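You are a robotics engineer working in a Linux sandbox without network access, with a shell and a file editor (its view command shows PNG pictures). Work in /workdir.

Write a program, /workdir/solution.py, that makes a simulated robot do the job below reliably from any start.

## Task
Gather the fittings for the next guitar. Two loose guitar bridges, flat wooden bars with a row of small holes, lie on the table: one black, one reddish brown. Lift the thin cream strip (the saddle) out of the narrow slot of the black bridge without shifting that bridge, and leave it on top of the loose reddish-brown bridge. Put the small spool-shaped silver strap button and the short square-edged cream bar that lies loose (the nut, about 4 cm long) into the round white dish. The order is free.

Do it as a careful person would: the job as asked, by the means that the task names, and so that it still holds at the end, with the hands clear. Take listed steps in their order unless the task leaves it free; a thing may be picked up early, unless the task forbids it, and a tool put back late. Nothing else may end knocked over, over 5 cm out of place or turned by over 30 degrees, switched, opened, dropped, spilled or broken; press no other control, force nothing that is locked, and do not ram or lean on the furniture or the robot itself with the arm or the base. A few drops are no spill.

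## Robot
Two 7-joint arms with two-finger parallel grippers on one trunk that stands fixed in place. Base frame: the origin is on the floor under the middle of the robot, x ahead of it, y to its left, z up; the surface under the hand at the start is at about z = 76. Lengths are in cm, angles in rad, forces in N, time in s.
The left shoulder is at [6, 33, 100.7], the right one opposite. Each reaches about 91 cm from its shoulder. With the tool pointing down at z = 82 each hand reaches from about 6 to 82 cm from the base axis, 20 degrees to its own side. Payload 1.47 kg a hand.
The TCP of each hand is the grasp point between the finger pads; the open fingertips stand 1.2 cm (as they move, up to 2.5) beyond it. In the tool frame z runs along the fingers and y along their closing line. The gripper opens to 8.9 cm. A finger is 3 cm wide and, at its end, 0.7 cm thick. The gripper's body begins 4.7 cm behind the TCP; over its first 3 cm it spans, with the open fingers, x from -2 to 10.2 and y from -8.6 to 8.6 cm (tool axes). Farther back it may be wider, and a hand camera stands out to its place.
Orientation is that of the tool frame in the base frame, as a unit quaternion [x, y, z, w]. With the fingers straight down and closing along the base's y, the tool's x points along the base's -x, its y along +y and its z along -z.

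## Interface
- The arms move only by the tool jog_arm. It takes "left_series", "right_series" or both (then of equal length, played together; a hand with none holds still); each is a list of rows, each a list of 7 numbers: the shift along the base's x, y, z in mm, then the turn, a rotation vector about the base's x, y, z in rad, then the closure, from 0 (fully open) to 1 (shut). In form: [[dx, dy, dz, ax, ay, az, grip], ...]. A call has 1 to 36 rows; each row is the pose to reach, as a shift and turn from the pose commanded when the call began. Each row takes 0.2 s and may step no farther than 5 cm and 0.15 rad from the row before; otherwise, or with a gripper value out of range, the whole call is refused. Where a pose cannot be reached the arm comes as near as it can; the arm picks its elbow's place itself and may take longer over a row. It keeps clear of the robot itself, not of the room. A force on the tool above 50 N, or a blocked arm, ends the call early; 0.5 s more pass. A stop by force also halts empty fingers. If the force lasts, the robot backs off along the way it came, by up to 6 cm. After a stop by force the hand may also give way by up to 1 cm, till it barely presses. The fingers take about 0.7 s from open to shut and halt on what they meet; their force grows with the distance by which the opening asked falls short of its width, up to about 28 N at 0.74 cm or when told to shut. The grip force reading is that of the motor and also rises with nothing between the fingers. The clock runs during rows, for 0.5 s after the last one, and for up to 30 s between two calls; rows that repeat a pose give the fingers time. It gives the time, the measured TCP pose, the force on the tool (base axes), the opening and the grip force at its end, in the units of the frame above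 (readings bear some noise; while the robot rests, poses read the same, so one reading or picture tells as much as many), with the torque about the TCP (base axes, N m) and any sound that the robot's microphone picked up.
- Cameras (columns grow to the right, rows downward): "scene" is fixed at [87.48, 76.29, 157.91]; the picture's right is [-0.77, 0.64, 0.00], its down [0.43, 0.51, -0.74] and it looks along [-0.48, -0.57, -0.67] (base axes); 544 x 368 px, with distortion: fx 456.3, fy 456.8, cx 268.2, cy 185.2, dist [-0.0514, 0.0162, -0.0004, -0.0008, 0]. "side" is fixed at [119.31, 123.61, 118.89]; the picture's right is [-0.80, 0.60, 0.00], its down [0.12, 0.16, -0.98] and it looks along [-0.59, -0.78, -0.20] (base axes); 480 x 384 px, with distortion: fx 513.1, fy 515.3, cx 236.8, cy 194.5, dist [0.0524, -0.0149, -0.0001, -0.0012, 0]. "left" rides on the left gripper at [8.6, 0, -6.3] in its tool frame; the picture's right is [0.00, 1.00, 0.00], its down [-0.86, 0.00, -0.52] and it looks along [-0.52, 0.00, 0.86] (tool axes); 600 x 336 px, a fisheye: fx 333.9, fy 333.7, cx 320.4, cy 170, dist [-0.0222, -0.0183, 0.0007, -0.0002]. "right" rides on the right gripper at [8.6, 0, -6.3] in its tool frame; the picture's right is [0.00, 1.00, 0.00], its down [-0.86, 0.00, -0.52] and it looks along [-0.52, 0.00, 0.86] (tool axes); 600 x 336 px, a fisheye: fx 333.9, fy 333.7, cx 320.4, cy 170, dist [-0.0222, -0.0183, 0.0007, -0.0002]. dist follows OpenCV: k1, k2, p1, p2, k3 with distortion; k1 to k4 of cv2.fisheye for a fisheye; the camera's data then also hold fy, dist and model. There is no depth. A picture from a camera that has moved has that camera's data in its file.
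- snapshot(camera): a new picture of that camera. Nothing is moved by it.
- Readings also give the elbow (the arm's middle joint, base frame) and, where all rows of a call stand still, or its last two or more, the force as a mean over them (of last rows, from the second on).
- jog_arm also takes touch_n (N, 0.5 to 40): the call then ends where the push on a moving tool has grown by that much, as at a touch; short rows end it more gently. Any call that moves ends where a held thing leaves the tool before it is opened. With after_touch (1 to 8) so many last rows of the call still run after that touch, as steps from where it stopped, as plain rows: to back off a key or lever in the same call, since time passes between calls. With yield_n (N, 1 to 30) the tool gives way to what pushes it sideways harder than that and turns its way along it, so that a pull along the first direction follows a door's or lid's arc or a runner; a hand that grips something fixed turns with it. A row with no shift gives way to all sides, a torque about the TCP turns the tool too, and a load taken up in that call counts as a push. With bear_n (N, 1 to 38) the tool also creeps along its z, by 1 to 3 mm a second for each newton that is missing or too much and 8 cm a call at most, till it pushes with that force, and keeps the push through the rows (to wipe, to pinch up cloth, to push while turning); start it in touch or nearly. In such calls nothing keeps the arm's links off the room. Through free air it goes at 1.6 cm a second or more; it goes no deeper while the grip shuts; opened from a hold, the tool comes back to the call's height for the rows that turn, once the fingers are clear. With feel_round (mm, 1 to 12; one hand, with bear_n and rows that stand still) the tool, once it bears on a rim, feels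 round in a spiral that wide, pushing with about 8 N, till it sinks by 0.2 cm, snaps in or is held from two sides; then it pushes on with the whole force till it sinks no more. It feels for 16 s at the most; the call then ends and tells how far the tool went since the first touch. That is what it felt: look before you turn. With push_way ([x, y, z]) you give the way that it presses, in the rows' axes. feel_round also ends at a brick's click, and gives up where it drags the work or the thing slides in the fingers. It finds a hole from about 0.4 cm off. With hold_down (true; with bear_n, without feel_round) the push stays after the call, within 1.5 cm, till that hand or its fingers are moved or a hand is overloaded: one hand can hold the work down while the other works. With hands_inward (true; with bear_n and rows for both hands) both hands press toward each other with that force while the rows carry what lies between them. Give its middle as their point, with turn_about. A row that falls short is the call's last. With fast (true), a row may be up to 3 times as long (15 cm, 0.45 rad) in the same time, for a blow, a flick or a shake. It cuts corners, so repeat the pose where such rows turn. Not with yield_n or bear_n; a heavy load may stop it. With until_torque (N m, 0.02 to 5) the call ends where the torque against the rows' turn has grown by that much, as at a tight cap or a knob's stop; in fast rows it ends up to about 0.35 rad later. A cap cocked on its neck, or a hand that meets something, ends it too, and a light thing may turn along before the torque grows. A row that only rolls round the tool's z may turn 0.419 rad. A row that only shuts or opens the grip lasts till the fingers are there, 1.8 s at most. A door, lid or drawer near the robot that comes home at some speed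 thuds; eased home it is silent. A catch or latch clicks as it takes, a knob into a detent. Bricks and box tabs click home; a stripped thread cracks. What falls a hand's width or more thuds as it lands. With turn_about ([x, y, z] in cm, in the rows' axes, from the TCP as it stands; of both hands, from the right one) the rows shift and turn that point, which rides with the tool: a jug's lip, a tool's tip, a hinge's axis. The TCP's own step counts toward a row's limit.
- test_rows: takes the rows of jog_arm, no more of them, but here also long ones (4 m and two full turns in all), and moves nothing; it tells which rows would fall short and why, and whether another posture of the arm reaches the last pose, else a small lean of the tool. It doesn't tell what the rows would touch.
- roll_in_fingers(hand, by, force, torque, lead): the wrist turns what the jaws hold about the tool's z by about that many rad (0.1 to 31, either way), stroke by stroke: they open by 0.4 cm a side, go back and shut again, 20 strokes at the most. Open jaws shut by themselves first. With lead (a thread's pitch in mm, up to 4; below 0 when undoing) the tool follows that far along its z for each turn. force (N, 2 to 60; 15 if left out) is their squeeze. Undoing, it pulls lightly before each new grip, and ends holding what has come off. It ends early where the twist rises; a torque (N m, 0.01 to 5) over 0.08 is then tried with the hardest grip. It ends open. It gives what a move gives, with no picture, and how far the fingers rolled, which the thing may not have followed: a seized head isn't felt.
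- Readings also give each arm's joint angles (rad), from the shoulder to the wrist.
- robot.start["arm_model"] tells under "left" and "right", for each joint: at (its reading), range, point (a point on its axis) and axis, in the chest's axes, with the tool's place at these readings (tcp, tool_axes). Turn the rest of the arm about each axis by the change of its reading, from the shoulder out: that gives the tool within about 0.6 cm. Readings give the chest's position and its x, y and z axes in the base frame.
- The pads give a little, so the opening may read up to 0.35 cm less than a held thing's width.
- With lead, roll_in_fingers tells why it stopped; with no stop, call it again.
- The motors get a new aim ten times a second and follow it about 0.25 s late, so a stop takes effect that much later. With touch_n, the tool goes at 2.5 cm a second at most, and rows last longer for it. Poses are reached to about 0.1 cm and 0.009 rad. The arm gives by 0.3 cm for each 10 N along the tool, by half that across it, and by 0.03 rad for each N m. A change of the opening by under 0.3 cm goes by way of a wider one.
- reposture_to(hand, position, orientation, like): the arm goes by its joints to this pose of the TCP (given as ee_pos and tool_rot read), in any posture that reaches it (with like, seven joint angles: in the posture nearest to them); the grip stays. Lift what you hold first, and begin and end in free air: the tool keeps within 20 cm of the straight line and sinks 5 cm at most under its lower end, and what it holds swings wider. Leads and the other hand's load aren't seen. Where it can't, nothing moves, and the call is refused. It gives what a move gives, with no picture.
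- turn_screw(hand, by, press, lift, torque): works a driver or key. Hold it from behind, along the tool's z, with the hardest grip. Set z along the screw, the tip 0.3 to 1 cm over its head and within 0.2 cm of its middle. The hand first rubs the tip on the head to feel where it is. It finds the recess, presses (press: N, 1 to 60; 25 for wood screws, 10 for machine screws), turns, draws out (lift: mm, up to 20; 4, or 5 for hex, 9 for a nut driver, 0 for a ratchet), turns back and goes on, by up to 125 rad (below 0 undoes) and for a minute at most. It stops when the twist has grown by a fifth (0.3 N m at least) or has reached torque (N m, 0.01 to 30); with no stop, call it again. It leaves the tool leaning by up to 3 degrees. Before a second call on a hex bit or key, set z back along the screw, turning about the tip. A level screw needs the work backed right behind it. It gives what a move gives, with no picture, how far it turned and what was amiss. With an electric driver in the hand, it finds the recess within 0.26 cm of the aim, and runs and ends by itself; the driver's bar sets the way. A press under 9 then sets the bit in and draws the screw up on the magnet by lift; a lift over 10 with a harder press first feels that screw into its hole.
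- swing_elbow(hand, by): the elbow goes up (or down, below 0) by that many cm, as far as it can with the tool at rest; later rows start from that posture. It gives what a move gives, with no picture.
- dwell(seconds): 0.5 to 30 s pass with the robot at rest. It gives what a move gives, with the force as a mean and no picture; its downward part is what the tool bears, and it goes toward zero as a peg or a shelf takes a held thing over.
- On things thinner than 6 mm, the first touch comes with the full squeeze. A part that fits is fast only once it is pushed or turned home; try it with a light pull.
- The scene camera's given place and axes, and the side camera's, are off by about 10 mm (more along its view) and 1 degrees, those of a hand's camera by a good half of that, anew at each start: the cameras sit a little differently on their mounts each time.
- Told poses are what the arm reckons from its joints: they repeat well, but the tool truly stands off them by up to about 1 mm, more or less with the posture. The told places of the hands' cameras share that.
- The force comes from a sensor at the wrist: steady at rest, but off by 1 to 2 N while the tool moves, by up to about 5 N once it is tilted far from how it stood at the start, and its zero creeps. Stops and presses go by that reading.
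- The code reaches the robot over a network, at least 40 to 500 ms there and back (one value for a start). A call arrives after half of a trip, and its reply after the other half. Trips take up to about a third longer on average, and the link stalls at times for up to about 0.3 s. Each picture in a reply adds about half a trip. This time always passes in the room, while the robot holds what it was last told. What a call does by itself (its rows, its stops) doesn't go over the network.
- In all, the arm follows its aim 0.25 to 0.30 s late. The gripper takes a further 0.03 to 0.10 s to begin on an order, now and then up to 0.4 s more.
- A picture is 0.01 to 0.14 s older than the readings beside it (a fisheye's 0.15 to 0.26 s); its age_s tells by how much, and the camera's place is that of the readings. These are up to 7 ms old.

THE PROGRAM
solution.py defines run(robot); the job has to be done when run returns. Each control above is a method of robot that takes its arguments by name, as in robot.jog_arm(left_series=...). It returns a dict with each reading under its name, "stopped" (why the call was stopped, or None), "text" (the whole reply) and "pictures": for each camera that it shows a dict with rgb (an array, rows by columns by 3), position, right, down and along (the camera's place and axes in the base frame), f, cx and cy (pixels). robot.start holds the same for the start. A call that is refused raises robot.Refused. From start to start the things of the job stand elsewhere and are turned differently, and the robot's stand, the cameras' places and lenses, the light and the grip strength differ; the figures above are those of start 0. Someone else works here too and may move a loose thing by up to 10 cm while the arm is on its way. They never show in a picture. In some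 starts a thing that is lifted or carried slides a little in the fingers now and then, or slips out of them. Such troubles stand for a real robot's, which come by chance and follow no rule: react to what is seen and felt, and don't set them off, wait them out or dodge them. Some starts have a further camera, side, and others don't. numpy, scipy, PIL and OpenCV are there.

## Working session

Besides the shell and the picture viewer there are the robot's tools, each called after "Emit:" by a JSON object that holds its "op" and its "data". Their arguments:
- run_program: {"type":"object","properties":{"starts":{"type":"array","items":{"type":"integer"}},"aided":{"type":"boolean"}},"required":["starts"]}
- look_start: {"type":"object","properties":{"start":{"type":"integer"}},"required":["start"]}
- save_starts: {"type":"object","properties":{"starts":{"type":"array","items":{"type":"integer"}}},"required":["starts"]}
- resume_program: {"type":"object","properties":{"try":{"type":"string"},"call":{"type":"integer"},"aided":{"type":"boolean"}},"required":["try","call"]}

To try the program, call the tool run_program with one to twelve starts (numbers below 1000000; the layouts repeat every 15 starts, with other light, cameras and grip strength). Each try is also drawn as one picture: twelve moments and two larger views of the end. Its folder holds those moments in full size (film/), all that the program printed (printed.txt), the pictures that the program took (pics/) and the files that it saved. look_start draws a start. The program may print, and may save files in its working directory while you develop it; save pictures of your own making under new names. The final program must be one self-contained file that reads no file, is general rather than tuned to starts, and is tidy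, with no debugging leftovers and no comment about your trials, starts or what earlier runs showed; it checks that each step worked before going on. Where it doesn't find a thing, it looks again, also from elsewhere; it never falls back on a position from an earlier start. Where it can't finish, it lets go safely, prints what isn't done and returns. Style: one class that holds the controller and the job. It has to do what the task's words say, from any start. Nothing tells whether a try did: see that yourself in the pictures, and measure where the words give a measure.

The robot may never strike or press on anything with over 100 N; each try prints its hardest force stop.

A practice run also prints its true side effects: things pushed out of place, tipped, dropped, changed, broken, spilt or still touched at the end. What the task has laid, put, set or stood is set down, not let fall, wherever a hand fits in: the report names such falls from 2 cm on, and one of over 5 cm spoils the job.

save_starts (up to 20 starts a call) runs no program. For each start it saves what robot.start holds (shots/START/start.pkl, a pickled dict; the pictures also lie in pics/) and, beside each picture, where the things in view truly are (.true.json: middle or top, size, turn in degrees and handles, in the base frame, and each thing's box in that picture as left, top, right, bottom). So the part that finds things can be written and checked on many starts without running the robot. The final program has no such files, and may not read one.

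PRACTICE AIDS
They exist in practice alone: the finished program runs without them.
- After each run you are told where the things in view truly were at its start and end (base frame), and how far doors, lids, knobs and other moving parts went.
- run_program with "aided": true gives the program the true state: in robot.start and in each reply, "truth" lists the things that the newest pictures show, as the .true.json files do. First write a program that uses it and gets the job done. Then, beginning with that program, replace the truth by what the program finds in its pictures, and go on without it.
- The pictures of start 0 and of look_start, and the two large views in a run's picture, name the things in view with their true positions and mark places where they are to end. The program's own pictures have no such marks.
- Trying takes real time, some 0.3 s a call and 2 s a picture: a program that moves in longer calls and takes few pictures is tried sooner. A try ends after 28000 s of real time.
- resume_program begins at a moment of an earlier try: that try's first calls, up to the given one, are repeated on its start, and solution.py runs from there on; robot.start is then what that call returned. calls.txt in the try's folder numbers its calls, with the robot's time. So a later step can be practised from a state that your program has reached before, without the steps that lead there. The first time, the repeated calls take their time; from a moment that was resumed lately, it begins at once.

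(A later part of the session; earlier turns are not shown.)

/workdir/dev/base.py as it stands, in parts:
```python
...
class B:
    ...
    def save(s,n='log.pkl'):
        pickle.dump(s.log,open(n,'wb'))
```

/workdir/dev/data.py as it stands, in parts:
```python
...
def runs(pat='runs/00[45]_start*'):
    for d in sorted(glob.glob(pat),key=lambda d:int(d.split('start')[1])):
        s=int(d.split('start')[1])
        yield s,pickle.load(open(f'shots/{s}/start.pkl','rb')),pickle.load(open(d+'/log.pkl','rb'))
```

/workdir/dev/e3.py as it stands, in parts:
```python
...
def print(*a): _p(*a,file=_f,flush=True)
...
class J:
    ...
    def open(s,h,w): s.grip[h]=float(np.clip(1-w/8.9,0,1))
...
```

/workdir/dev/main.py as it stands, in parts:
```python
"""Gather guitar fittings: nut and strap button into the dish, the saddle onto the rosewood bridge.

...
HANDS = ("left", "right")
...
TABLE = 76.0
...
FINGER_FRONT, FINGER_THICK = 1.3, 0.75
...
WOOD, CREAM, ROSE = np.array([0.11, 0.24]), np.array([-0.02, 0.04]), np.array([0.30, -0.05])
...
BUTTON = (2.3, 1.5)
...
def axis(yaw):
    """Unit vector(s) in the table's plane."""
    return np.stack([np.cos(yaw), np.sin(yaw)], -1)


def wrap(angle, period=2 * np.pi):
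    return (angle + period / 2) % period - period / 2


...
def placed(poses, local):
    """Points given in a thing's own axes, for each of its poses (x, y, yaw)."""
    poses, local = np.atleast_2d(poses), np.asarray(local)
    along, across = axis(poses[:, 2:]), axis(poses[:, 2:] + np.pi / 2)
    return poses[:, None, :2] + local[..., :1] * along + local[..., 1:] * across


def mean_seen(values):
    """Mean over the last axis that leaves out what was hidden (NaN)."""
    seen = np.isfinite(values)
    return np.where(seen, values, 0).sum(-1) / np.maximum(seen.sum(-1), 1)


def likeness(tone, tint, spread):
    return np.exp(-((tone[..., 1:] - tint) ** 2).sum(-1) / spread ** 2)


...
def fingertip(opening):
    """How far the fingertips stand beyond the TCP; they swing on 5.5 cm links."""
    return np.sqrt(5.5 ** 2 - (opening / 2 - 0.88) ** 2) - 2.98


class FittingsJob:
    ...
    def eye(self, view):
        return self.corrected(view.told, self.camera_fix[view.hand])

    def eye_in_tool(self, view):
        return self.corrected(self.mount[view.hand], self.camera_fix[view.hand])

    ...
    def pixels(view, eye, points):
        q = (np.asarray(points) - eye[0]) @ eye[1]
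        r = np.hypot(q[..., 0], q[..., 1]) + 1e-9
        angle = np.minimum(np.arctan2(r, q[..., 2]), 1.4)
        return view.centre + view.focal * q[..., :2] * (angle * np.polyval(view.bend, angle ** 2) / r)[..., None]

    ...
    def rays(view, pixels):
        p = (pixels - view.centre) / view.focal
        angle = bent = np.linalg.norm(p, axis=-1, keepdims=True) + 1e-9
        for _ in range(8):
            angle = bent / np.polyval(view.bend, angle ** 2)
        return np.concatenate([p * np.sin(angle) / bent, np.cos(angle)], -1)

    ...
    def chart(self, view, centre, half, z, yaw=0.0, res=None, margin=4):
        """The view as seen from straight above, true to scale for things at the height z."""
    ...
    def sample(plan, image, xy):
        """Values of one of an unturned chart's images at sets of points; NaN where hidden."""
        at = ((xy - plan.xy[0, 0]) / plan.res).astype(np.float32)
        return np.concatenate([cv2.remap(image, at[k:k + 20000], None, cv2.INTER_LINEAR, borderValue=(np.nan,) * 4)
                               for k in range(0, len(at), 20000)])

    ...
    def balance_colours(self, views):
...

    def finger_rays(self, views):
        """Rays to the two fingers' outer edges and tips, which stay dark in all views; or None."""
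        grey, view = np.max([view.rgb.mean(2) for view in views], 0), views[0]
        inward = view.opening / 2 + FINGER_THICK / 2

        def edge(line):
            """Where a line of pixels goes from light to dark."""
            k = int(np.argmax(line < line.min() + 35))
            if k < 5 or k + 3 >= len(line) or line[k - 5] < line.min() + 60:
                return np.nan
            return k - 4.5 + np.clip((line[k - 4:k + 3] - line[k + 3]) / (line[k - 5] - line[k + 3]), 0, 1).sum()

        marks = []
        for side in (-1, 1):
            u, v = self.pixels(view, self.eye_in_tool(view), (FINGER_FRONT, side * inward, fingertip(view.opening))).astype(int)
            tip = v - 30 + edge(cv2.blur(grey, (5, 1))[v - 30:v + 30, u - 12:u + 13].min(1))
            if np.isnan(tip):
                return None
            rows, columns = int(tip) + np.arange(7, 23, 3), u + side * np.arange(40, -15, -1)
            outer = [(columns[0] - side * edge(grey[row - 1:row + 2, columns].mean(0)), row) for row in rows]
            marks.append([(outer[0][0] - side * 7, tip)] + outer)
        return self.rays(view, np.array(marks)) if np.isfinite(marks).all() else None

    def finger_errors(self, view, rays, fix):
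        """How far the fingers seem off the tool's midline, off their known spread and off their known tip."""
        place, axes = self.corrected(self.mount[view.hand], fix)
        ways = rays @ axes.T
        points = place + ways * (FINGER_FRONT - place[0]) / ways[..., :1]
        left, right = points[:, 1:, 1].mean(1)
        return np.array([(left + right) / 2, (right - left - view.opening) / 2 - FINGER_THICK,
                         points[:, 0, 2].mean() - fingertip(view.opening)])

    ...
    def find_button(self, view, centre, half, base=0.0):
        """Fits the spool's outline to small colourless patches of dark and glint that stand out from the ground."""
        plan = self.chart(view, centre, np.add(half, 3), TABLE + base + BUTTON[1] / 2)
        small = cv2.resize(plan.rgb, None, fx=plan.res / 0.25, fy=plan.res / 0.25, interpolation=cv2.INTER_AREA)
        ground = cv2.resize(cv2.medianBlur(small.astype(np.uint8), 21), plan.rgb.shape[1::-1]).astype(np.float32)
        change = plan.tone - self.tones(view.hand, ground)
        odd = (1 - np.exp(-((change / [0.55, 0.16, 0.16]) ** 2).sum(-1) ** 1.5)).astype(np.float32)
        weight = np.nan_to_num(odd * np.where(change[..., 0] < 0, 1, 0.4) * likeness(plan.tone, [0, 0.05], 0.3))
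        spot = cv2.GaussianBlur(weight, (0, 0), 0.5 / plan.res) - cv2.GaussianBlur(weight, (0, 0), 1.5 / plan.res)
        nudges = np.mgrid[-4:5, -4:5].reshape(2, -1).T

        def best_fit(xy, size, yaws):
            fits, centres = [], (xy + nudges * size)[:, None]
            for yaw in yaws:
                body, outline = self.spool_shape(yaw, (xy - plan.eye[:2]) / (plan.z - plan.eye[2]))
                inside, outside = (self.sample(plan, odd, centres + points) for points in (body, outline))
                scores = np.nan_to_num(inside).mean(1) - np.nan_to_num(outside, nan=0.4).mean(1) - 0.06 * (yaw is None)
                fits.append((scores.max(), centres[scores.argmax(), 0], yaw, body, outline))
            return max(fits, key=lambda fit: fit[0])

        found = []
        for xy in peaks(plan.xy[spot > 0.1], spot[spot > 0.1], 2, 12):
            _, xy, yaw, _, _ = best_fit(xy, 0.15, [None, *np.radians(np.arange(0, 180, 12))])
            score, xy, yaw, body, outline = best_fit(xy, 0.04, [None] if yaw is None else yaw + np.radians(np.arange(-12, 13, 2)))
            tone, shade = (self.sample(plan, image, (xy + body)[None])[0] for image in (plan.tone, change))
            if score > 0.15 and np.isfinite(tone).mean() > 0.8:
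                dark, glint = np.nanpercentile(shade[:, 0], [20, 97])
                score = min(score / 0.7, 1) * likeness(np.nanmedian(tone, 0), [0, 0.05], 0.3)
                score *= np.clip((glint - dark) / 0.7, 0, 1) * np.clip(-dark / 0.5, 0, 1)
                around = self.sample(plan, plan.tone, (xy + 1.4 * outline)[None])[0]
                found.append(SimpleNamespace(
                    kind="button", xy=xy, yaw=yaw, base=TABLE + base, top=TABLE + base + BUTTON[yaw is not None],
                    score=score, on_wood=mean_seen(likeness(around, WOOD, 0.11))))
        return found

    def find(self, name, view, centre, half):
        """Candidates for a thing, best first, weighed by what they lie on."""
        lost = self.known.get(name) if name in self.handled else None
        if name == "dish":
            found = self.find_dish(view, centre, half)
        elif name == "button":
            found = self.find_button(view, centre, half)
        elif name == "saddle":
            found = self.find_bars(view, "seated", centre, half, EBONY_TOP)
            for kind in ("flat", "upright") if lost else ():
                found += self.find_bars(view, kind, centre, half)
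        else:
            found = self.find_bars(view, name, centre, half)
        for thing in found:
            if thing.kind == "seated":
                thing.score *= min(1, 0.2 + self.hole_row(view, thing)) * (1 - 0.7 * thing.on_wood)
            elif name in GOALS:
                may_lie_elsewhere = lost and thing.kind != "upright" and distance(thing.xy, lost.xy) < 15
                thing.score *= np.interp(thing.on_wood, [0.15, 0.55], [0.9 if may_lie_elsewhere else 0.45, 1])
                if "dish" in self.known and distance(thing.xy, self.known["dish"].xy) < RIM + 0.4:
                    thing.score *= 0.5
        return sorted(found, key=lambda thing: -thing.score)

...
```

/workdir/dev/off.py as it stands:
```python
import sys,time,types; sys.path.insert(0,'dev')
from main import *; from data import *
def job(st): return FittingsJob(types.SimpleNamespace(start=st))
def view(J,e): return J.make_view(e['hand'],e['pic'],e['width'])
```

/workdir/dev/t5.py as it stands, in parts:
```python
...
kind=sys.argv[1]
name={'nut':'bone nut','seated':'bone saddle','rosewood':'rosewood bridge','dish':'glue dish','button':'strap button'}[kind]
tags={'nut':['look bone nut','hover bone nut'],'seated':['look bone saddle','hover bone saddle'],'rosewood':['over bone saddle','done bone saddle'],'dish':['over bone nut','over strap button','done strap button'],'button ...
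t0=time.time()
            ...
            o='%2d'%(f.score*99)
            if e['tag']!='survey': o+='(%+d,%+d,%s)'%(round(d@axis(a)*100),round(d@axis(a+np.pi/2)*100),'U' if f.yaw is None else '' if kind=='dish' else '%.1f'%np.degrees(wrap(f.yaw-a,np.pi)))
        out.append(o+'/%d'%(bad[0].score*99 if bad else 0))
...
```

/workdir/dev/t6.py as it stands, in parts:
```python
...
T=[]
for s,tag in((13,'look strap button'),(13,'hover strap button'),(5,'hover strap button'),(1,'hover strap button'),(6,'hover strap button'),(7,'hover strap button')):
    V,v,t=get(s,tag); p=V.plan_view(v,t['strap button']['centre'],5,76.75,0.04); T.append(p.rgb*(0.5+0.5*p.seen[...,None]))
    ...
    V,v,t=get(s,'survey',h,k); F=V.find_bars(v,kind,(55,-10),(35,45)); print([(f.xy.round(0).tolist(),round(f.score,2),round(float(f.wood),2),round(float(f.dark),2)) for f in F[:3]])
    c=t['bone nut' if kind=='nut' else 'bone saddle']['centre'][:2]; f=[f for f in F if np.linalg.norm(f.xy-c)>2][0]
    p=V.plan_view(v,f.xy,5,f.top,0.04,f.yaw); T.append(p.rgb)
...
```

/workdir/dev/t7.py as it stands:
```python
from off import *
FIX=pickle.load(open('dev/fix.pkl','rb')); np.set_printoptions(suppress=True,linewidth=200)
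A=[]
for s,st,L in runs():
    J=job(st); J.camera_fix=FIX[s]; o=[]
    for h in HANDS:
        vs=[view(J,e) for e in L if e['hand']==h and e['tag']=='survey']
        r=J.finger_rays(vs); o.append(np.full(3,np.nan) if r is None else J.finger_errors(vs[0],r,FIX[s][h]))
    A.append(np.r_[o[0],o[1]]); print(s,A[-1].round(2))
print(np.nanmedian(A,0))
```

View /tmp/m.png

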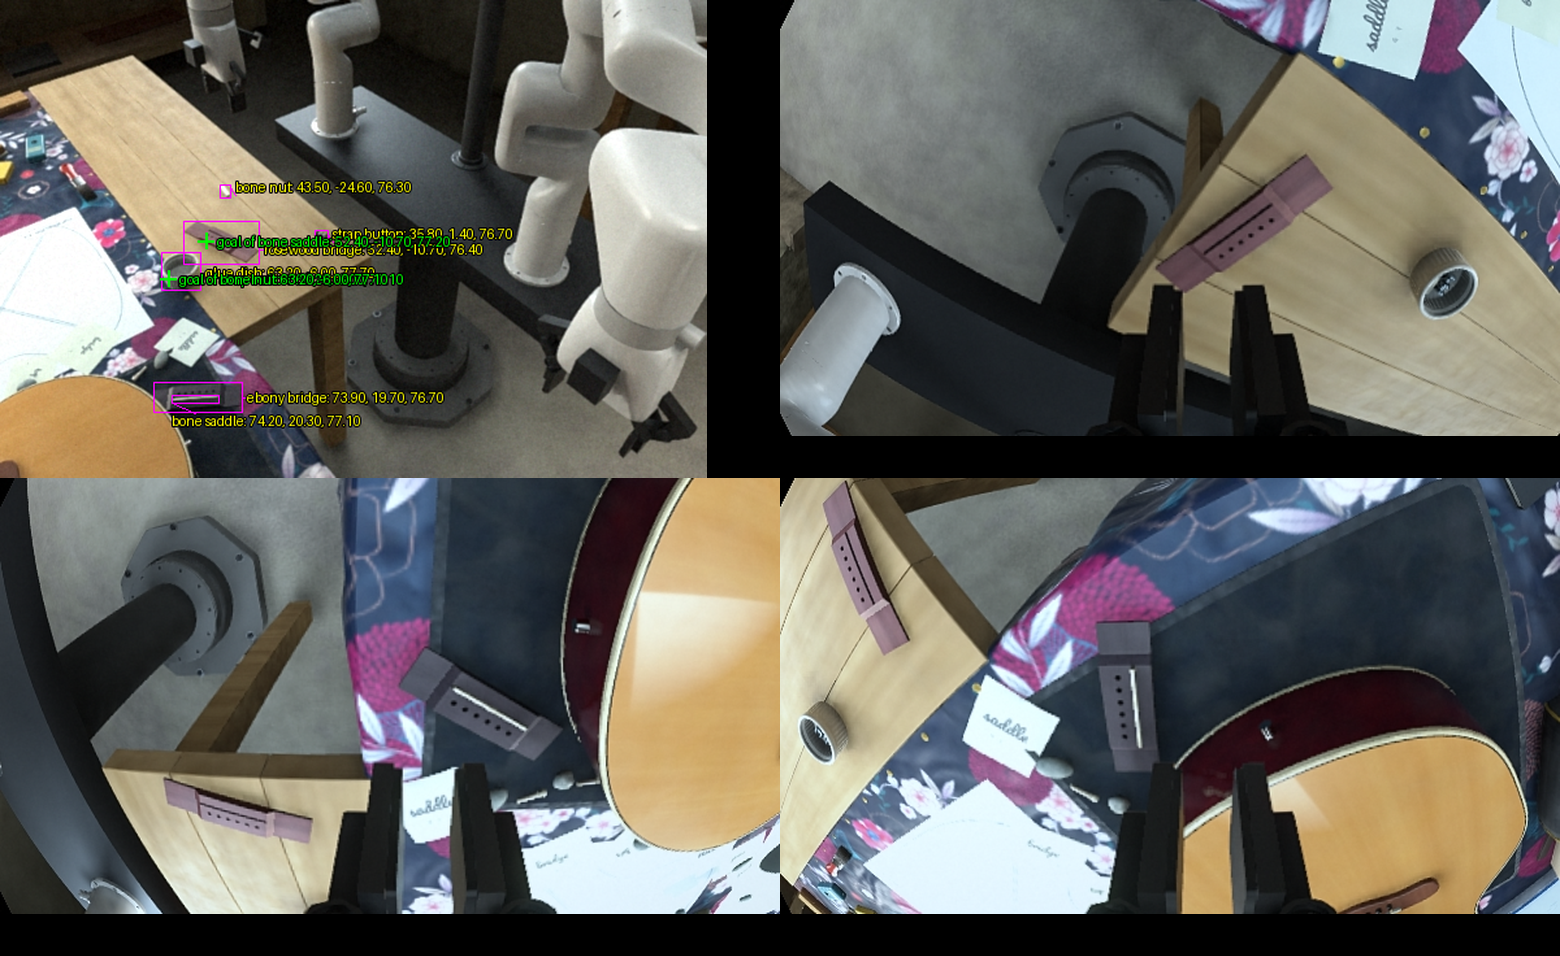

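```bash
cd /workdir; python3 - <<'E'
import re
s=open('dev/main.py').read()
a=s.index('    def finger_rays'); b=s.index('    def finger_errors')
s=s[:a]+'''    def finger_rays(self, views):
        """Rays to the two fingers' tips and outer edges, which stay dark in all views; or None."""
        grey, view = np.max([view.rgb.max(2) for view in views], 0), views[0]
        middle = view.opening / 2 + FINGER_THICK / 2

        def edge(line):
            """Where a line of pixels goes from light to dark."""
            k = int(np.argmax(line < line.min() + 25))
            if k < 5 or k + 3 >= len(line) or line[k - 5] < line.min() + 45:
                return np.nan
            return k - 4.5 + np.clip((line[k - 4:k + 3] - line[k + 3]) / (line[k - 5] - line[k + 3]), 0, 1).sum()

        marks = []
        for side in (-1, 1):
            u, v = self.pixels(view, self.eye_in_tool(view), (FINGER_FRONT, side * middle, fingertip(view.opening))).astype(int)
            tip = v - 30 + edge(cv2.blur(grey, (5, 1))[v - 30:v + 30, u - 12:u + 13].min(1))
            if np.isnan(tip):
                return None
            rows, columns = int(tip) + np.arange(7, 23, 2), u + side * np.arange(40, -15, -1)
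            outer = np.array([(columns[0] - side * edge(grey[row - 1:row + 2, columns].mean(0)), row) for row in rows])
            outer = outer[np.isfinite(outer[:, 0])]
            if len(outer) < 3:
                return None
            flank = np.median(outer, 0)
            marks.append([(flank[0] - side * 7, tip), flank])
        return self.rays(view, np.array(marks))

'''+s[b:]
s=s.replace("left, right = points[:, 1:, 1].mean(1)","left, right = points[:, 1, 1]")
open('dev/main.py','w').write(s)
E
python3 dev/t7.py
cat > dev/t9.py <<'E'
# score detectors of main.py on logged views
from off import *
FIX=pickle.load(open('dev/fix.pkl','rb'))
kind=sys.argv[1]
name={'nut':'bone nut','saddle':'bone saddle','rosewood':'rosewood bridge','dish':'glue dish','button':'strap button'}[kind]
tags={'nut':['look bone nut','hover bone nut'],'saddle':['look bone saddle','hover bone saddle'],'rosewood':['over bone saddle','done bone saddle'],'dish':['over bone nut','over strap button','done strap button'],'button':['look strap button','hover strap button']}[kind]
t0=time.time()
for s,st,L in runs():
    J=job(st); J.camera_fix=FIX[s]
    for h in HANDS: J.balance_colours([view(J,e) for e in L if e['hand']==h and e['tag']=='survey'])
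    out=[]
    E=[e for e in L if e['tag']=='survey' and e['hand']==('left' if kind=='saddle' else 'right')]+[[e for e in L if e['tag']==t][0] for t in tags if any(e['tag']==t for e in L)]
    for e in E:
        v=view(J,e); t=e['truth'][name]; c=np.array(t['centre'][:2])
        centre,half=(J.eye(v)[0],38) if e['tag']=='survey' else (c,13)
        F=J.find(kind,v,centre,half)
        good=[f for f in F if np.linalg.norm(f.xy-c)<1.2]; bad=[f for f in F if np.linalg.norm(f.xy-c)>2.5]
        o='--'
        if good:
            f=good[0]; a=np.radians(t['yaw']); d=f.xy-c
            o='%2d'%(f.score*99)
            if e['tag']!='survey': o+='(%+d,%+d,%s)'%(round(d@axis(a)*100),round(d@axis(a+np.pi/2)*100),'' if kind=='dish' else 'U' if f.yaw is None else '%.1f'%np.degrees(wrap(f.yaw-a,np.pi)))
        out.append(o+'/%d'%(bad[0].score*99 if bad else 0))
    print('%2d'%s,' '.join(out))
print(time.time()-t0)
E
(python3 dev/t9.py button > /tmp/b.txt 2>&1 &  python3 dev/t9.py saddle > /tmp/s.txt 2>&1; wait); cat /tmp/b.txt /tmp/s.txt
```

```text
1 [ 0.   -0.    0.05  0.    0.14 -0.04]
2 [ 0.01 -0.01  0.23 -0.    0.01  0.05]
3 [ 0.    0.02  0.27 -0.   -0.04  0.19]
4 [ 0.01  0.03  0.46 -0.    0.14  0.05]
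5 [-0.01 -0.01  0.2  -0.    0.02  0.04]
6 [-0.   -0.02  0.3  -0.   -0.03  0.03]
7 [-0.    0.    0.39 -0.    0.05  0.05]
8 [0.   0.   0.4  0.   0.01 0.02]
9 [-0.   -0.01  0.39  0.    0.   -0.03]
10 [ 0.    0.02  0.37 -0.    0.05  0.05]
11 [ 0.   -0.02  0.01 -0.    0.09  0.05]
12 [-0.01  0.04  0.07  0.   -0.14 -0.03]
13 [ 0.    0.03  0.37 -0.    0.07  0.08]
14 [-0.    0.01  0.43 -0.01  0.09  0.32]
15 [ 0.    0.    0.21 -0.    0.15  0.89]
[ 0.0016469   0.00211525  0.30248219 -0.00114516  0.04584917  0.04945792]
 1 94/62 95/82 93/67 89(+5,-13,2.0)/71 93(+17,-6,0.0)/65
 2 97/60 95/51 73/52 96(-11,+8,0.0)/59 89(-6,+7,0.0)/5
 3 75/74 84/87 97/60 83(+17,-4,0.0)/22 92(+5,-8,0.0)/6
 4 --/60 98/63 92/61 92(-3,-2,0.0)/50 84(+8,-2,0.0)/17
 5 94/77 92/52 79/49 96(+6,-5,-1.0)/98 89(-8,-14,9.0)/56
 6 98/63 --/57 98/68 96(+6,+1,1.0)/63 97(-2,+0,-1.0)/83
 7 80/60 80/45 82/24 86(-6,-3,-2.0)/56 93(+0,+1,0.0)/58
 8 97/44 70/45 --/58 96(+17,-3,-1.0)/81 98(+10,-14,1.0)/68
 9 96/71 97/64 90/68 96(-2,-6,0.0)/59 96(-6,+1,4.0)/25
10 93/58 98/61 --/57 95(+14,+10,0.0)/81 95(+19,+10,0.0)/54
11 --/78 97/65 95/69 95(+2,-3,0.0)/92 91(+5,+1,0.0)/75
12 97/41 98/71 93/46 97(+36,+0,2.0)/35 95(+22,+2,2.0)/75
13 --/41 --/43 --/18 90(+10,-22,5.0)/76 73(+6,-8,-1.0)/83
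14 96/73 81/49 92/62 93(-10,+8,-1.0)/67 84(-3,+14,1.0)/84
15 97/98 --/91 98/96 85(+52,-15,0.0)/49 79(+67,-8,0.0)/53
30.1430025100708
 1 --/10 84/18 82/31 77(+2,+0,-0.2)/12 80(-7,+2,-0.2)/11
 2 --/7 87/12 89/12 88(+0,-2,-0.2)/11 86(-7,-3,-0.3)/7
 3 --/9 88/19 92/24 91(-2,-15,-0.5)/20 81(-4,-10,-0.5)/15
 4 --/6 80/14 84/19 93(-11,+6,0.1)/18 48(-9,-2,-0.1)/19
 5 --/6 87/21 77/14 85(+2,-2,-0.1)/19 64(+5,-1,-0.2)/13
 6 --/4 90/21 79/11 91(+13,+0,-0.7)/11 89(-4,+0,-0.6)/14
 7 --/6 83/15 80/13 80(-16,+3,-0.1)/24 79(-19,+2,-0.2)/10
 8 --/9 84/23 81/17 84(-16,-3,-0.3)/19 40(-34,-1,-0.5)/15
 9 --/5 93/18 88/26 93(-12,+0,-0.4)/21 87(-14,-4,-0.5)/9
10 --/9 88/13 79/18 92(-14,-14,-0.6)/9 81(-17,-11,-0.5)/8
11 --/5 87/21 70/16 94(+17,-7,-0.5)/20 92(+2,-4,-0.7)/10
12 --/12 91/15 86/15 91(+4,-4,-0.5)/15 88(+9,+2,-0.4)/16
13 --/16 90/16 86/11 82(-14,-15,-0.7)/14 84(-13,-15,-0.5)/9
14 --/13 88/25 79/36 94(-13,-9,-0.7)/23 90(-25,-8,-0.7)/19
15 --/7 92/13 77/17 92(+0,+4,-0.3)/16 91(+21,+4,-0.3)/9
54.70800828933716
```

```bash
cd /workdir; cat > dev/t10.py <<'E'
# crops of true and false button detections
from off import *
from PIL import Image
FIX=pickle.load(open('dev/fix.pkl','rb'))
kind=sys.argv[1]; thr=float(sys.argv[2])
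name={'nut':'bone nut','saddle':'bone saddle','rosewood':'rosewood bridge','dish':'glue dish','button':'strap button'}[kind]
T=[];G=[]
for s,st,L in runs():
    J=job(st); J.camera_fix=FIX[s]
    for h in HANDS: J.balance_colours([view(J,e) for e in L if e['hand']==h and e['tag']=='survey'])
    for e in [e for e in L if e['hand']=='right' and e['tag'] in('survey','look '+name,'hover '+name)]:
        v=view(J,e); t=e['truth'][name]; c=np.array(t['centre'][:2])
        centre,half=(J.eye(v)[0],38) if e['tag']=='survey' else (c,13)
        for f in J.find(kind,v,centre,half):
            bad=np.linalg.norm(f.xy-c)>2.5
            if (bad and f.score>thr) or (not bad and e['tag'][0]=='l'):
                p=J.chart(v,f.xy,3,f.top,res=0.05); im=np.clip(p.rgb,0,255).astype(np.uint8).copy()
                if f.yaw is not None:
                    q=(placed(np.r_[f.xy,f.yaw],[(-1.15,-.75),(1.15,-.75),(1.15,.75),(-1.15,.75)])[0]-p.xy[0,0])/p.res
                    cv2.polylines(im,[q.round().astype(np.int32)],True,(0,255,0),1)
                cv2.putText(im,f"{s} {e['tag'][0]} {f.score:.2f} w{f.on_wood:.1f}",(2,10),0,0.38,(255,0,0))
                (T if bad else G).append(cv2.resize(im,(120,120)))
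def sheet(T):
    T=T+[np.zeros_like(T[0])]*(-len(T)%12); return np.vstack([np.hstack(T[k:k+12]) for k in range(0,len(T),12)])
Image.fromarray(np.vstack([sheet(G),sheet(T[:84])])).save('/tmp/m.png')
E
python3 dev/t10.py button 0.6
```

```text
(no output)
```

View /tmp/m.png

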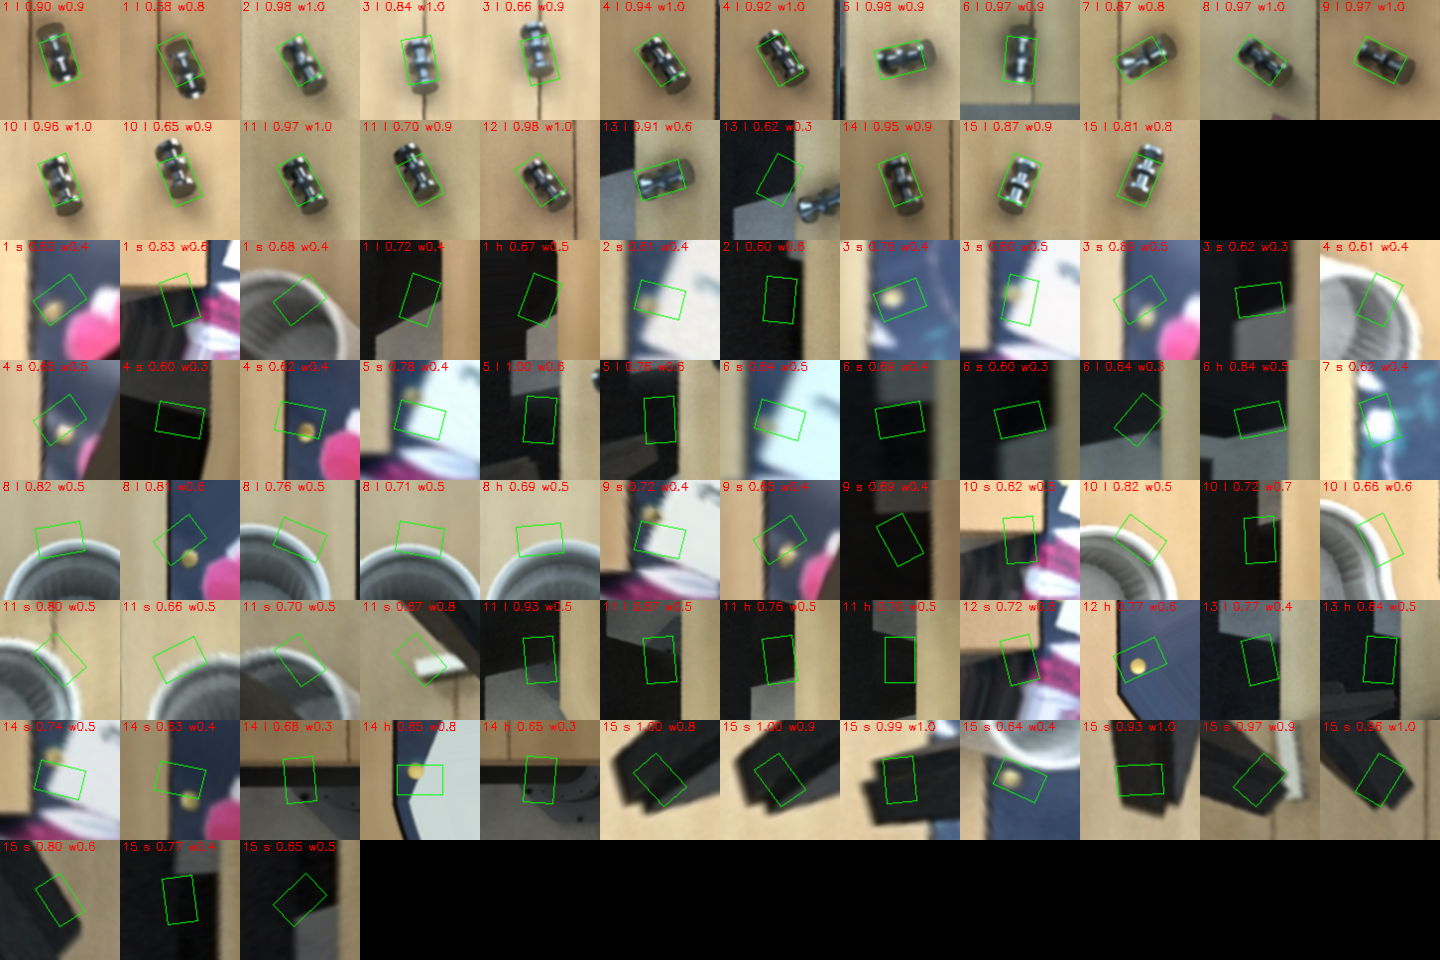

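```bash
cd /workdir; python3 - <<'E'
s=open('dev/main.py').read()
a=s.index('            tone, shade = (self.sample(plan, image, (xy + body)'); b=s.index('    def find(self')
s=s[:a]+'''            inside, around = (self.sample(plan, plan.tone, (xy + points)[None])[0] for points in (body, 1.2 * outline))
            if score > 0.15 and np.isfinite(inside).mean() > 0.8 and np.isfinite(around).mean() > 0.5:
                floor = np.nanmedian(around, 0)
                alone = mean_seen(np.exp(-(((around - floor) / [0.6, 0.2, 0.2]) ** 2).sum(1)))
                darker = floor[0] - np.nanpercentile(inside[:, 0], 30)
                sparkle = np.nanpercentile(self.sample(plan, detail, (xy + 0.7 * body)[None]), 60) / np.exp(floor[0])
                grey = likeness(np.nanmedian(inside, 0), [0, 0.05], 0.3)
                found.append(SimpleNamespace(
                    kind="button", xy=xy, yaw=yaw, base=TABLE + base, top=TABLE + base + BUTTON[yaw is not None],
                    score=score, feats=(score, alone, darker, sparkle, grey), on_wood=mean_seen(likeness(around, WOOD, 0.11))))
        return found

'''+s[b:]
s=s.replace('''        nudges = np.mgrid[-4:5, -4:5].reshape(2, -1).T

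        def best_fit''','''        detail = abs(plan.rgb.mean(2) - cv2.GaussianBlur(plan.rgb.mean(2), (0, 0), 0.25 / plan.res))
        nudges = np.mgrid[-4:5, -4:5].reshape(2, -1).T

        def best_fit''')
open('dev/main.py','w').write(s)
E
cat > dev/t11.py <<'E'
from off import *
FIX=pickle.load(open('dev/fix.pkl','rb')); np.set_printoptions(suppress=True,linewidth=200,precision=2)
name='strap button'; R=[]
for s,st,L in runs():
    J=job(st); J.camera_fix=FIX[s]
    for h in HANDS: J.balance_colours([view(J,e) for e in L if e['hand']==h and e['tag']=='survey'])
    for e in [e for e in L if e['hand']=='right' and e['tag'] in('survey','look '+name,'hover '+name)]:
        v=view(J,e); t=e['truth'][name]; c=np.array(t['centre'][:2])
        centre,half=(J.eye(v)[0],38) if e['tag']=='survey' else (c,13)
        for f in J.find_button(v,centre,half):
            d=np.linalg.norm(f.xy-c)
            R.append((s,'slh'.index(e['tag'][0]),d,*f.feats,f.on_wood))
R=np.array(R); np.save('/tmp/R.npy',R)
for k in range(3):
    T=R[(R[:,1]==k)&(R[:,2]<0.7)]; F=R[(R[:,1]==k)&(R[:,2]>2.5)]
    print(k,len(T),len(F)); print(np.percentile(T[:,3:],[0,10,50,100],axis=0)); print(np.percentile(F[:,3:],[50,90,99,100],axis=0))
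E
python3 dev/t11.py
```

```text
0 35 473
[[0.71 0.9  0.33 0.05 0.81 0.65]
 [0.85 0.93 0.5  0.08 0.92 0.77]
 [0.91 0.97 0.66 0.13 0.98 0.95]
 [0.96 0.99 1.02 0.23 1.   0.98]]
[[0.56 0.52 0.51 0.06 0.93 0.03]
 [0.71 0.8  1.13 0.16 0.99 0.58]
 [0.77 0.97 1.66 0.44 1.   0.93]
 [0.82 0.99 2.1  0.68 1.   0.98]]
1 16 128
[[0.67 0.75 0.5  0.07 0.84 0.62]
 [0.8  0.93 0.56 0.11 0.87 0.79]
 [0.93 0.97 0.77 0.16 0.96 0.95]
 [0.95 0.99 0.93 0.26 0.98 0.99]]
[[0.53 0.55 0.4  0.09 0.8  0.42]
 [0.7  0.71 1.39 0.23 1.   0.62]
 [0.77 0.93 1.9  0.44 1.   0.76]
 [0.81 0.99 2.08 0.52 1.   0.98]]
2 16 88
[[0.58 0.68 0.66 0.07 0.68 0.53]
 [0.66 0.86 0.68 0.09 0.83 0.72]
 [0.91 0.95 0.78 0.18 0.94 0.92]
 [0.94 0.97 1.05 0.26 0.99 0.98]]
[[0.51 0.59 0.37 0.08 0.95 0.4 ]
 [0.69 0.78 1.51 0.27 1.   0.65]
 [0.79 0.96 1.79 0.54 1.   0.95]
 [0.85 1.   1.88 0.59 1.   0.98]]
```

```bash
cd /workdir; cat > dev/t12.py <<'E'
import numpy as np
np.set_printoptions(suppress=True,linewidth=200,precision=2)
R=np.load('/tmp/R.npy'); fit,alone,darker,sparkle,grey,wood=R[:,3:].T
S=np.clip((fit-0.35)/0.5,0,1)*np.clip((alone-0.45)/0.45,0,1)*np.clip(darker/0.45,0,1)*np.clip((sparkle-0.02)/0.05,0,1)*grey
for k in range(3):
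    T=(R[:,1]==k)&(R[:,2]<0.7); F=(R[:,1]==k)&(R[:,2]>2.5)
    print(np.sort(S[T])[:6]); o=np.argsort(-S*F)[:6]; print(np.c_[S,R][o])
E
python3 dev/t12.py
```

```text
[0.42 0.65 0.7  0.77 0.88 0.89]
[[ 0.67 15.    0.   25.36  0.69  0.92  1.09  0.1   0.99  0.88]
 [ 0.37 12.    0.   23.28  0.66  0.73  0.8   0.1   0.99  0.01]
 [ 0.35 11.    0.   31.18  0.56  0.97  0.51  0.17  0.84  0.85]
 [ 0.28  1.    0.   15.84  0.61  0.7   0.66  0.08  0.97  0.01]
 [ 0.24  8.    0.   31.55  0.57  0.77  0.9   0.06  0.99  0.  ]
 [ 0.21 15.    0.   36.99  0.74  0.95  1.14  0.03  0.96  0.94]]
[0.41 0.61 0.84 0.87 0.87 0.9 ]
[[ 0.18 15.    1.    8.22  0.65  0.64  0.8   0.1   0.69  0.4 ]
 [ 0.17  5.    1.    4.96  0.54  0.66  1.91  0.07  0.99  0.65]
 [ 0.16 10.    1.   14.56  0.69  0.66  0.24  0.13  0.93  0.63]
 [ 0.13  5.    1.    4.38  0.77  0.58  1.86  0.05  1.    0.55]
 [ 0.13 15.    1.   12.33  0.61  0.69  0.58  0.08  0.47  0.65]
 [ 0.12  2.    1.   15.54  0.7   0.56  0.44  0.06  0.8   0.55]]
[0.23 0.28 0.75 0.81 0.85 0.85]
[[ 0.24 14.    2.   14.89  0.67  0.64  0.77  0.15  0.88  0.6 ]
 [ 0.18  6.    2.   12.34  0.7   0.6   1.51  0.06  0.95  0.46]
 [ 0.15 13.    2.    4.56  0.66  0.56  1.64  0.12  0.98  0.49]
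 [ 0.15 13.    2.   17.26  0.53  0.8   1.51  0.07  0.56  0.75]
 [ 0.12  7.    2.   15.08  0.47  0.71  1.1   0.1   0.88  0.67]
 [ 0.1   8.    2.   11.    0.53  0.58  0.5   0.08  0.97  0.46]]
```

```bash
cd /workdir; python3 - <<'E'
s=open('dev/main.py').read()
s=s.replace('''                grey = likeness(np.nanmedian(inside, 0), [0, 0.05], 0.3)
''','''                signs = [(score - 0.3) / 0.5, (alone - 0.45) / 0.35, darker / 0.4, (sparkle - 0.02) / 0.05]
                score = np.clip(signs, 0, 1).prod() * likeness(np.nanmedian(inside, 0), [0, 0.05], 0.4)
''').replace("score=score, feats=(score, alone, darker, sparkle, grey), on_wood","score=score, on_wood")
open('dev/main.py','w').write(s)
E
(python3 dev/t9.py button > /tmp/b.txt 2>&1;python3 dev/t9.py dish >> /tmp/b.txt 2>&1 ) &  python3 dev/t9.py rosewood > /tmp/s.txt 2>&1; python3 dev/t9.py nut >> /tmp/s.txt 2>&1; wait; cat /tmp/b.txt /tmp/s.txt
```

```text
 1 96/19 97/12 95/11 93(+5,-13,2.0)/7 95(+17,-6,0.0)/14
 2 98/7 98/19 98/0 97(-11,+8,0.0)/19 93(-6,+7,0.0)/2
 3 88/15 98/12 79/5 89(+17,-4,0.0)/2 95(+5,-8,0.0)/0
 4 --/8 98/13 94/0 95(-3,-2,0.0)/0 90(+8,-2,0.0)/5
 5 98/10 95/22 45/5 97(+6,-5,-1.0)/27 96(-8,-14,9.0)/2
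 6 98/5 --/7 98/0 97(+6,+1,1.0)/1 84(-2,+0,-1.0)/23
 7 95/7 76/9 93/1 91(-6,-3,-2.0)/10 95(+0,+1,0.0)/22
 8 98/17 79/2 --/8 97(+17,-3,-1.0)/11 98(+10,-14,1.0)/14
 9 97/6 98/10 93/21 97(-2,-6,0.0)/8 97(-6,+1,4.0)/0
10 95/11 98/17 --/10 96(+14,+10,0.0)/26 97(+19,+10,0.0)/7
11 --/10 98/12 97/46 97(+2,-3,0.0)/2 94(+5,+1,0.0)/0
12 98/25 98/7 95/0 97(+36,+0,2.0)/9 97(+22,+2,2.0)/0
13 --/7 --/14 --/7 60(+10,-22,5.0)/2 35(+6,-8,-1.0)/31
14 97/9 96/16 95/0 96(-10,+8,-1.0)/9 90(-3,+14,1.0)/36
15 98/13 --/3 98/76 91(+52,-15,0.0)/27 87(+67,-8,0.0)/0
38.45912194252014
 1 96/34 93/36 97/25 82(-9,+13,)/17 83(-9,+14,)/18 88(-13,+2,)/28
 2 90/27 82/44 47/29 91(+5,+11,)/17 91(+4,+5,)/20 93(+11,+7,)/22
 3 --/29 92/38 97/24 96(+0,+3,)/21 89(+2,+1,)/21 96(-3,-2,)/21
 4 89/31 96/42 94/31 89(+6,-6,)/18 92(+8,-3,)/17 96(-4,+3,)/26
 5 84/33 77/34 --/23 90(-1,-10,)/19 89(+14,+2,)/17 89(+0,-7,)/19
 6 --/24 98/35 96/25 87(-4,+5,)/20 91(-6,+4,)/22 95(-7,-9,)/24
 7 92/32 87/32 95/23 83(+18,-6,)/22 82(+23,-5,)/21 94(+17,-8,)/30
 8 --/33 --/30 96/23 89(+15,-11,)/23 93(+23,-6,)/22 97(+17,-15,)/25
 9 97/31 96/35 81/24 92(+1,-15,)/17 90(+5,-7,)/19 97(+2,-13,)/24
10 94/37 96/40 97/20 95(+15,-18,)/22 95(+11,-17,)/20 97(+16,-9,)/24
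11 98/26 95/41 32/30 84(-6,-19,)/21 90(-12,-18,)/21 97(-11,-14,)/25
12 --/36 31/31 85/22 93(-6,-1,)/30 95(-6,-4,)/29 95(-10,-9,)/23
13 86/26 --/39 97/25 78(-14,+18,)/20 79(-12,+24,)/18 93(-11,+11,)/23
14 97/34 95/31 --/25 94(+28,-2,)/21 88(+25,-10,)/23 96(+20,-12,)/32
15 87/35 92/32 --/33 75(+80,+16,)/33 82(+68,+10,)/32 90(+64,+13,)/33
51.59475064277649
 1 98/36 90/28 70/64 --/0 --/56
 2 76/59 --/0 74/65 38(+84,-8,0.6)/62 --/70
 3 96/19 --/0 76/35 --/64 --/73
 4 98/28 --/0 --/25 --/0 --/72
 5 98/17 76/37 93/33 --/68 --/68
 6 98/22 45/0 97/39 --/60 --/62
 7 98/26 --/0 76/39 76(+35,+44,1.8)/28
 8 76/43 98/24 98/59 76(-11,-10,-0.2)/69 76(-24,-16,0.1)/72
 9 98/27 98/32 98/45 --/39 --/50
10 98/46 98/46 98/31 --/74 76(+91,+11,0.4)/62
11 97/41 76/68 98/35 --/62 --/56
12 76/0 76/58 75/48 --/45 76(+74,-14,0.0)/65
13 98/43 76/0 98/53 --/45 --/65
14 76/58 98/29 76/39 --/67 --/68
15 92/30 93/34 91/37 76(+91,-22,-0.6)/33 --/39
60.9566216468811
 1 69/38 69/37 72/39 87(-11,-9,-0.0)/12 76(-8,-4,0.2)/13
 2 51/46 56/23 74/41 81(-5,-3,0.6)/22 82(-1,-5,0.2)/7
 3 53/45 64/36 82/32 81(-11,+4,0.7)/11 79(+0,+1,0.9)/8
 4 78/37 67/34 89/18 90(+16,-8,0.3)/0 88(+2,+0,0.5)/0
 5 48/48 --/31 65/24 77(+1,-1,0.3)/33 80(+0,-5,0.3)/0
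 6 84/47 80/40 68/36 86(-7,+2,0.3)/16 79(+10,-2,0.4)/10
 7 68/22 70/18 74/38 72(-4,+4,-0.5)/0 81(-2,+7,-0.2)/0
 8 68/41 77/30 71/29 77(-13,+3,0.3)/0 79(-7,-5,0.0)/8
 9 89/33 89/37 66/31 90(-1,-5,0.4)/24 87(-3,-6,0.2)/0
10 81/50 80/37 75/49 90(+2,+10,0.9)/27 80(+5,+5,0.9)/36
11 77/34 --/26 16/22 79(+18,-1,0.8)/26 85(+9,+3,0.9)/0
12 80/30 61/23 71/33 84(-3,-3,-0.2)/44 77(-2,+0,-0.2)/19
13 49/39 76/23 70/44 72(-2,+10,0.1)/24 72(-3,+11,0.1)/0
14 85/34 80/21 --/39 91(-21,+21,0.2)/23 89(-15,+11,0.2)/15
15 78/22 84/34 73/36 88(-62,+7,0.6)/7 88(-84,+12,0.4)/0
48.629109144210815
```

```bash
cd /workdir; cat > dev/t13.py <<'E'
from off import *
from PIL import Image
FIX=pickle.load(open('dev/fix.pkl','rb'))
T=[]
for s,st,L in runs():
    if s not in (1,3,8): continue
    J=job(st); J.camera_fix=FIX[s]
    for h in HANDS: J.balance_colours([view(J,e) for e in L if e['hand']==h and e['tag']=='survey'])
    for e in [e for e in L if e['tag'] in('over bone saddle','done bone saddle')]:
        v=view(J,e); t=e['truth']['rosewood bridge']; c=np.array(t['centre'][:2]); im=v.rgb.astype(np.uint8).copy()
        for f in J.find('rosewood',v,c,13)[:2]:
            q=placed(np.r_[f.xy,f.yaw],[(x,-2) for x in np.linspace(-8.5,8.5,9)]+[(x,2) for x in np.linspace(8.5,-8.5,9)])[0]
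            cv2.polylines(im,[J.pixels(v,J.eye(v),np.c_[q,np.full(18,f.top)]).round().astype(np.int32)],True,(0,255,0),1)
        q=placed(np.r_[c,np.radians(t['yaw'])],[(x,-2) for x in np.linspace(-8.5,8.5,9)]+[(x,2) for x in np.linspace(8.5,-8.5,9)])[0]
        cv2.polylines(im,[J.pixels(v,J.eye(v),np.c_[q,np.full(18,76.55)]).round().astype(np.int32)],True,(255,0,0),1)
        T.append(im)
Image.fromarray(np.vstack([np.hstack(T[k:k+2]) for k in range(0,6,2)])).save('/tmp/m.png')
E
python3 dev/t13.py
```

```text
(no output)
```

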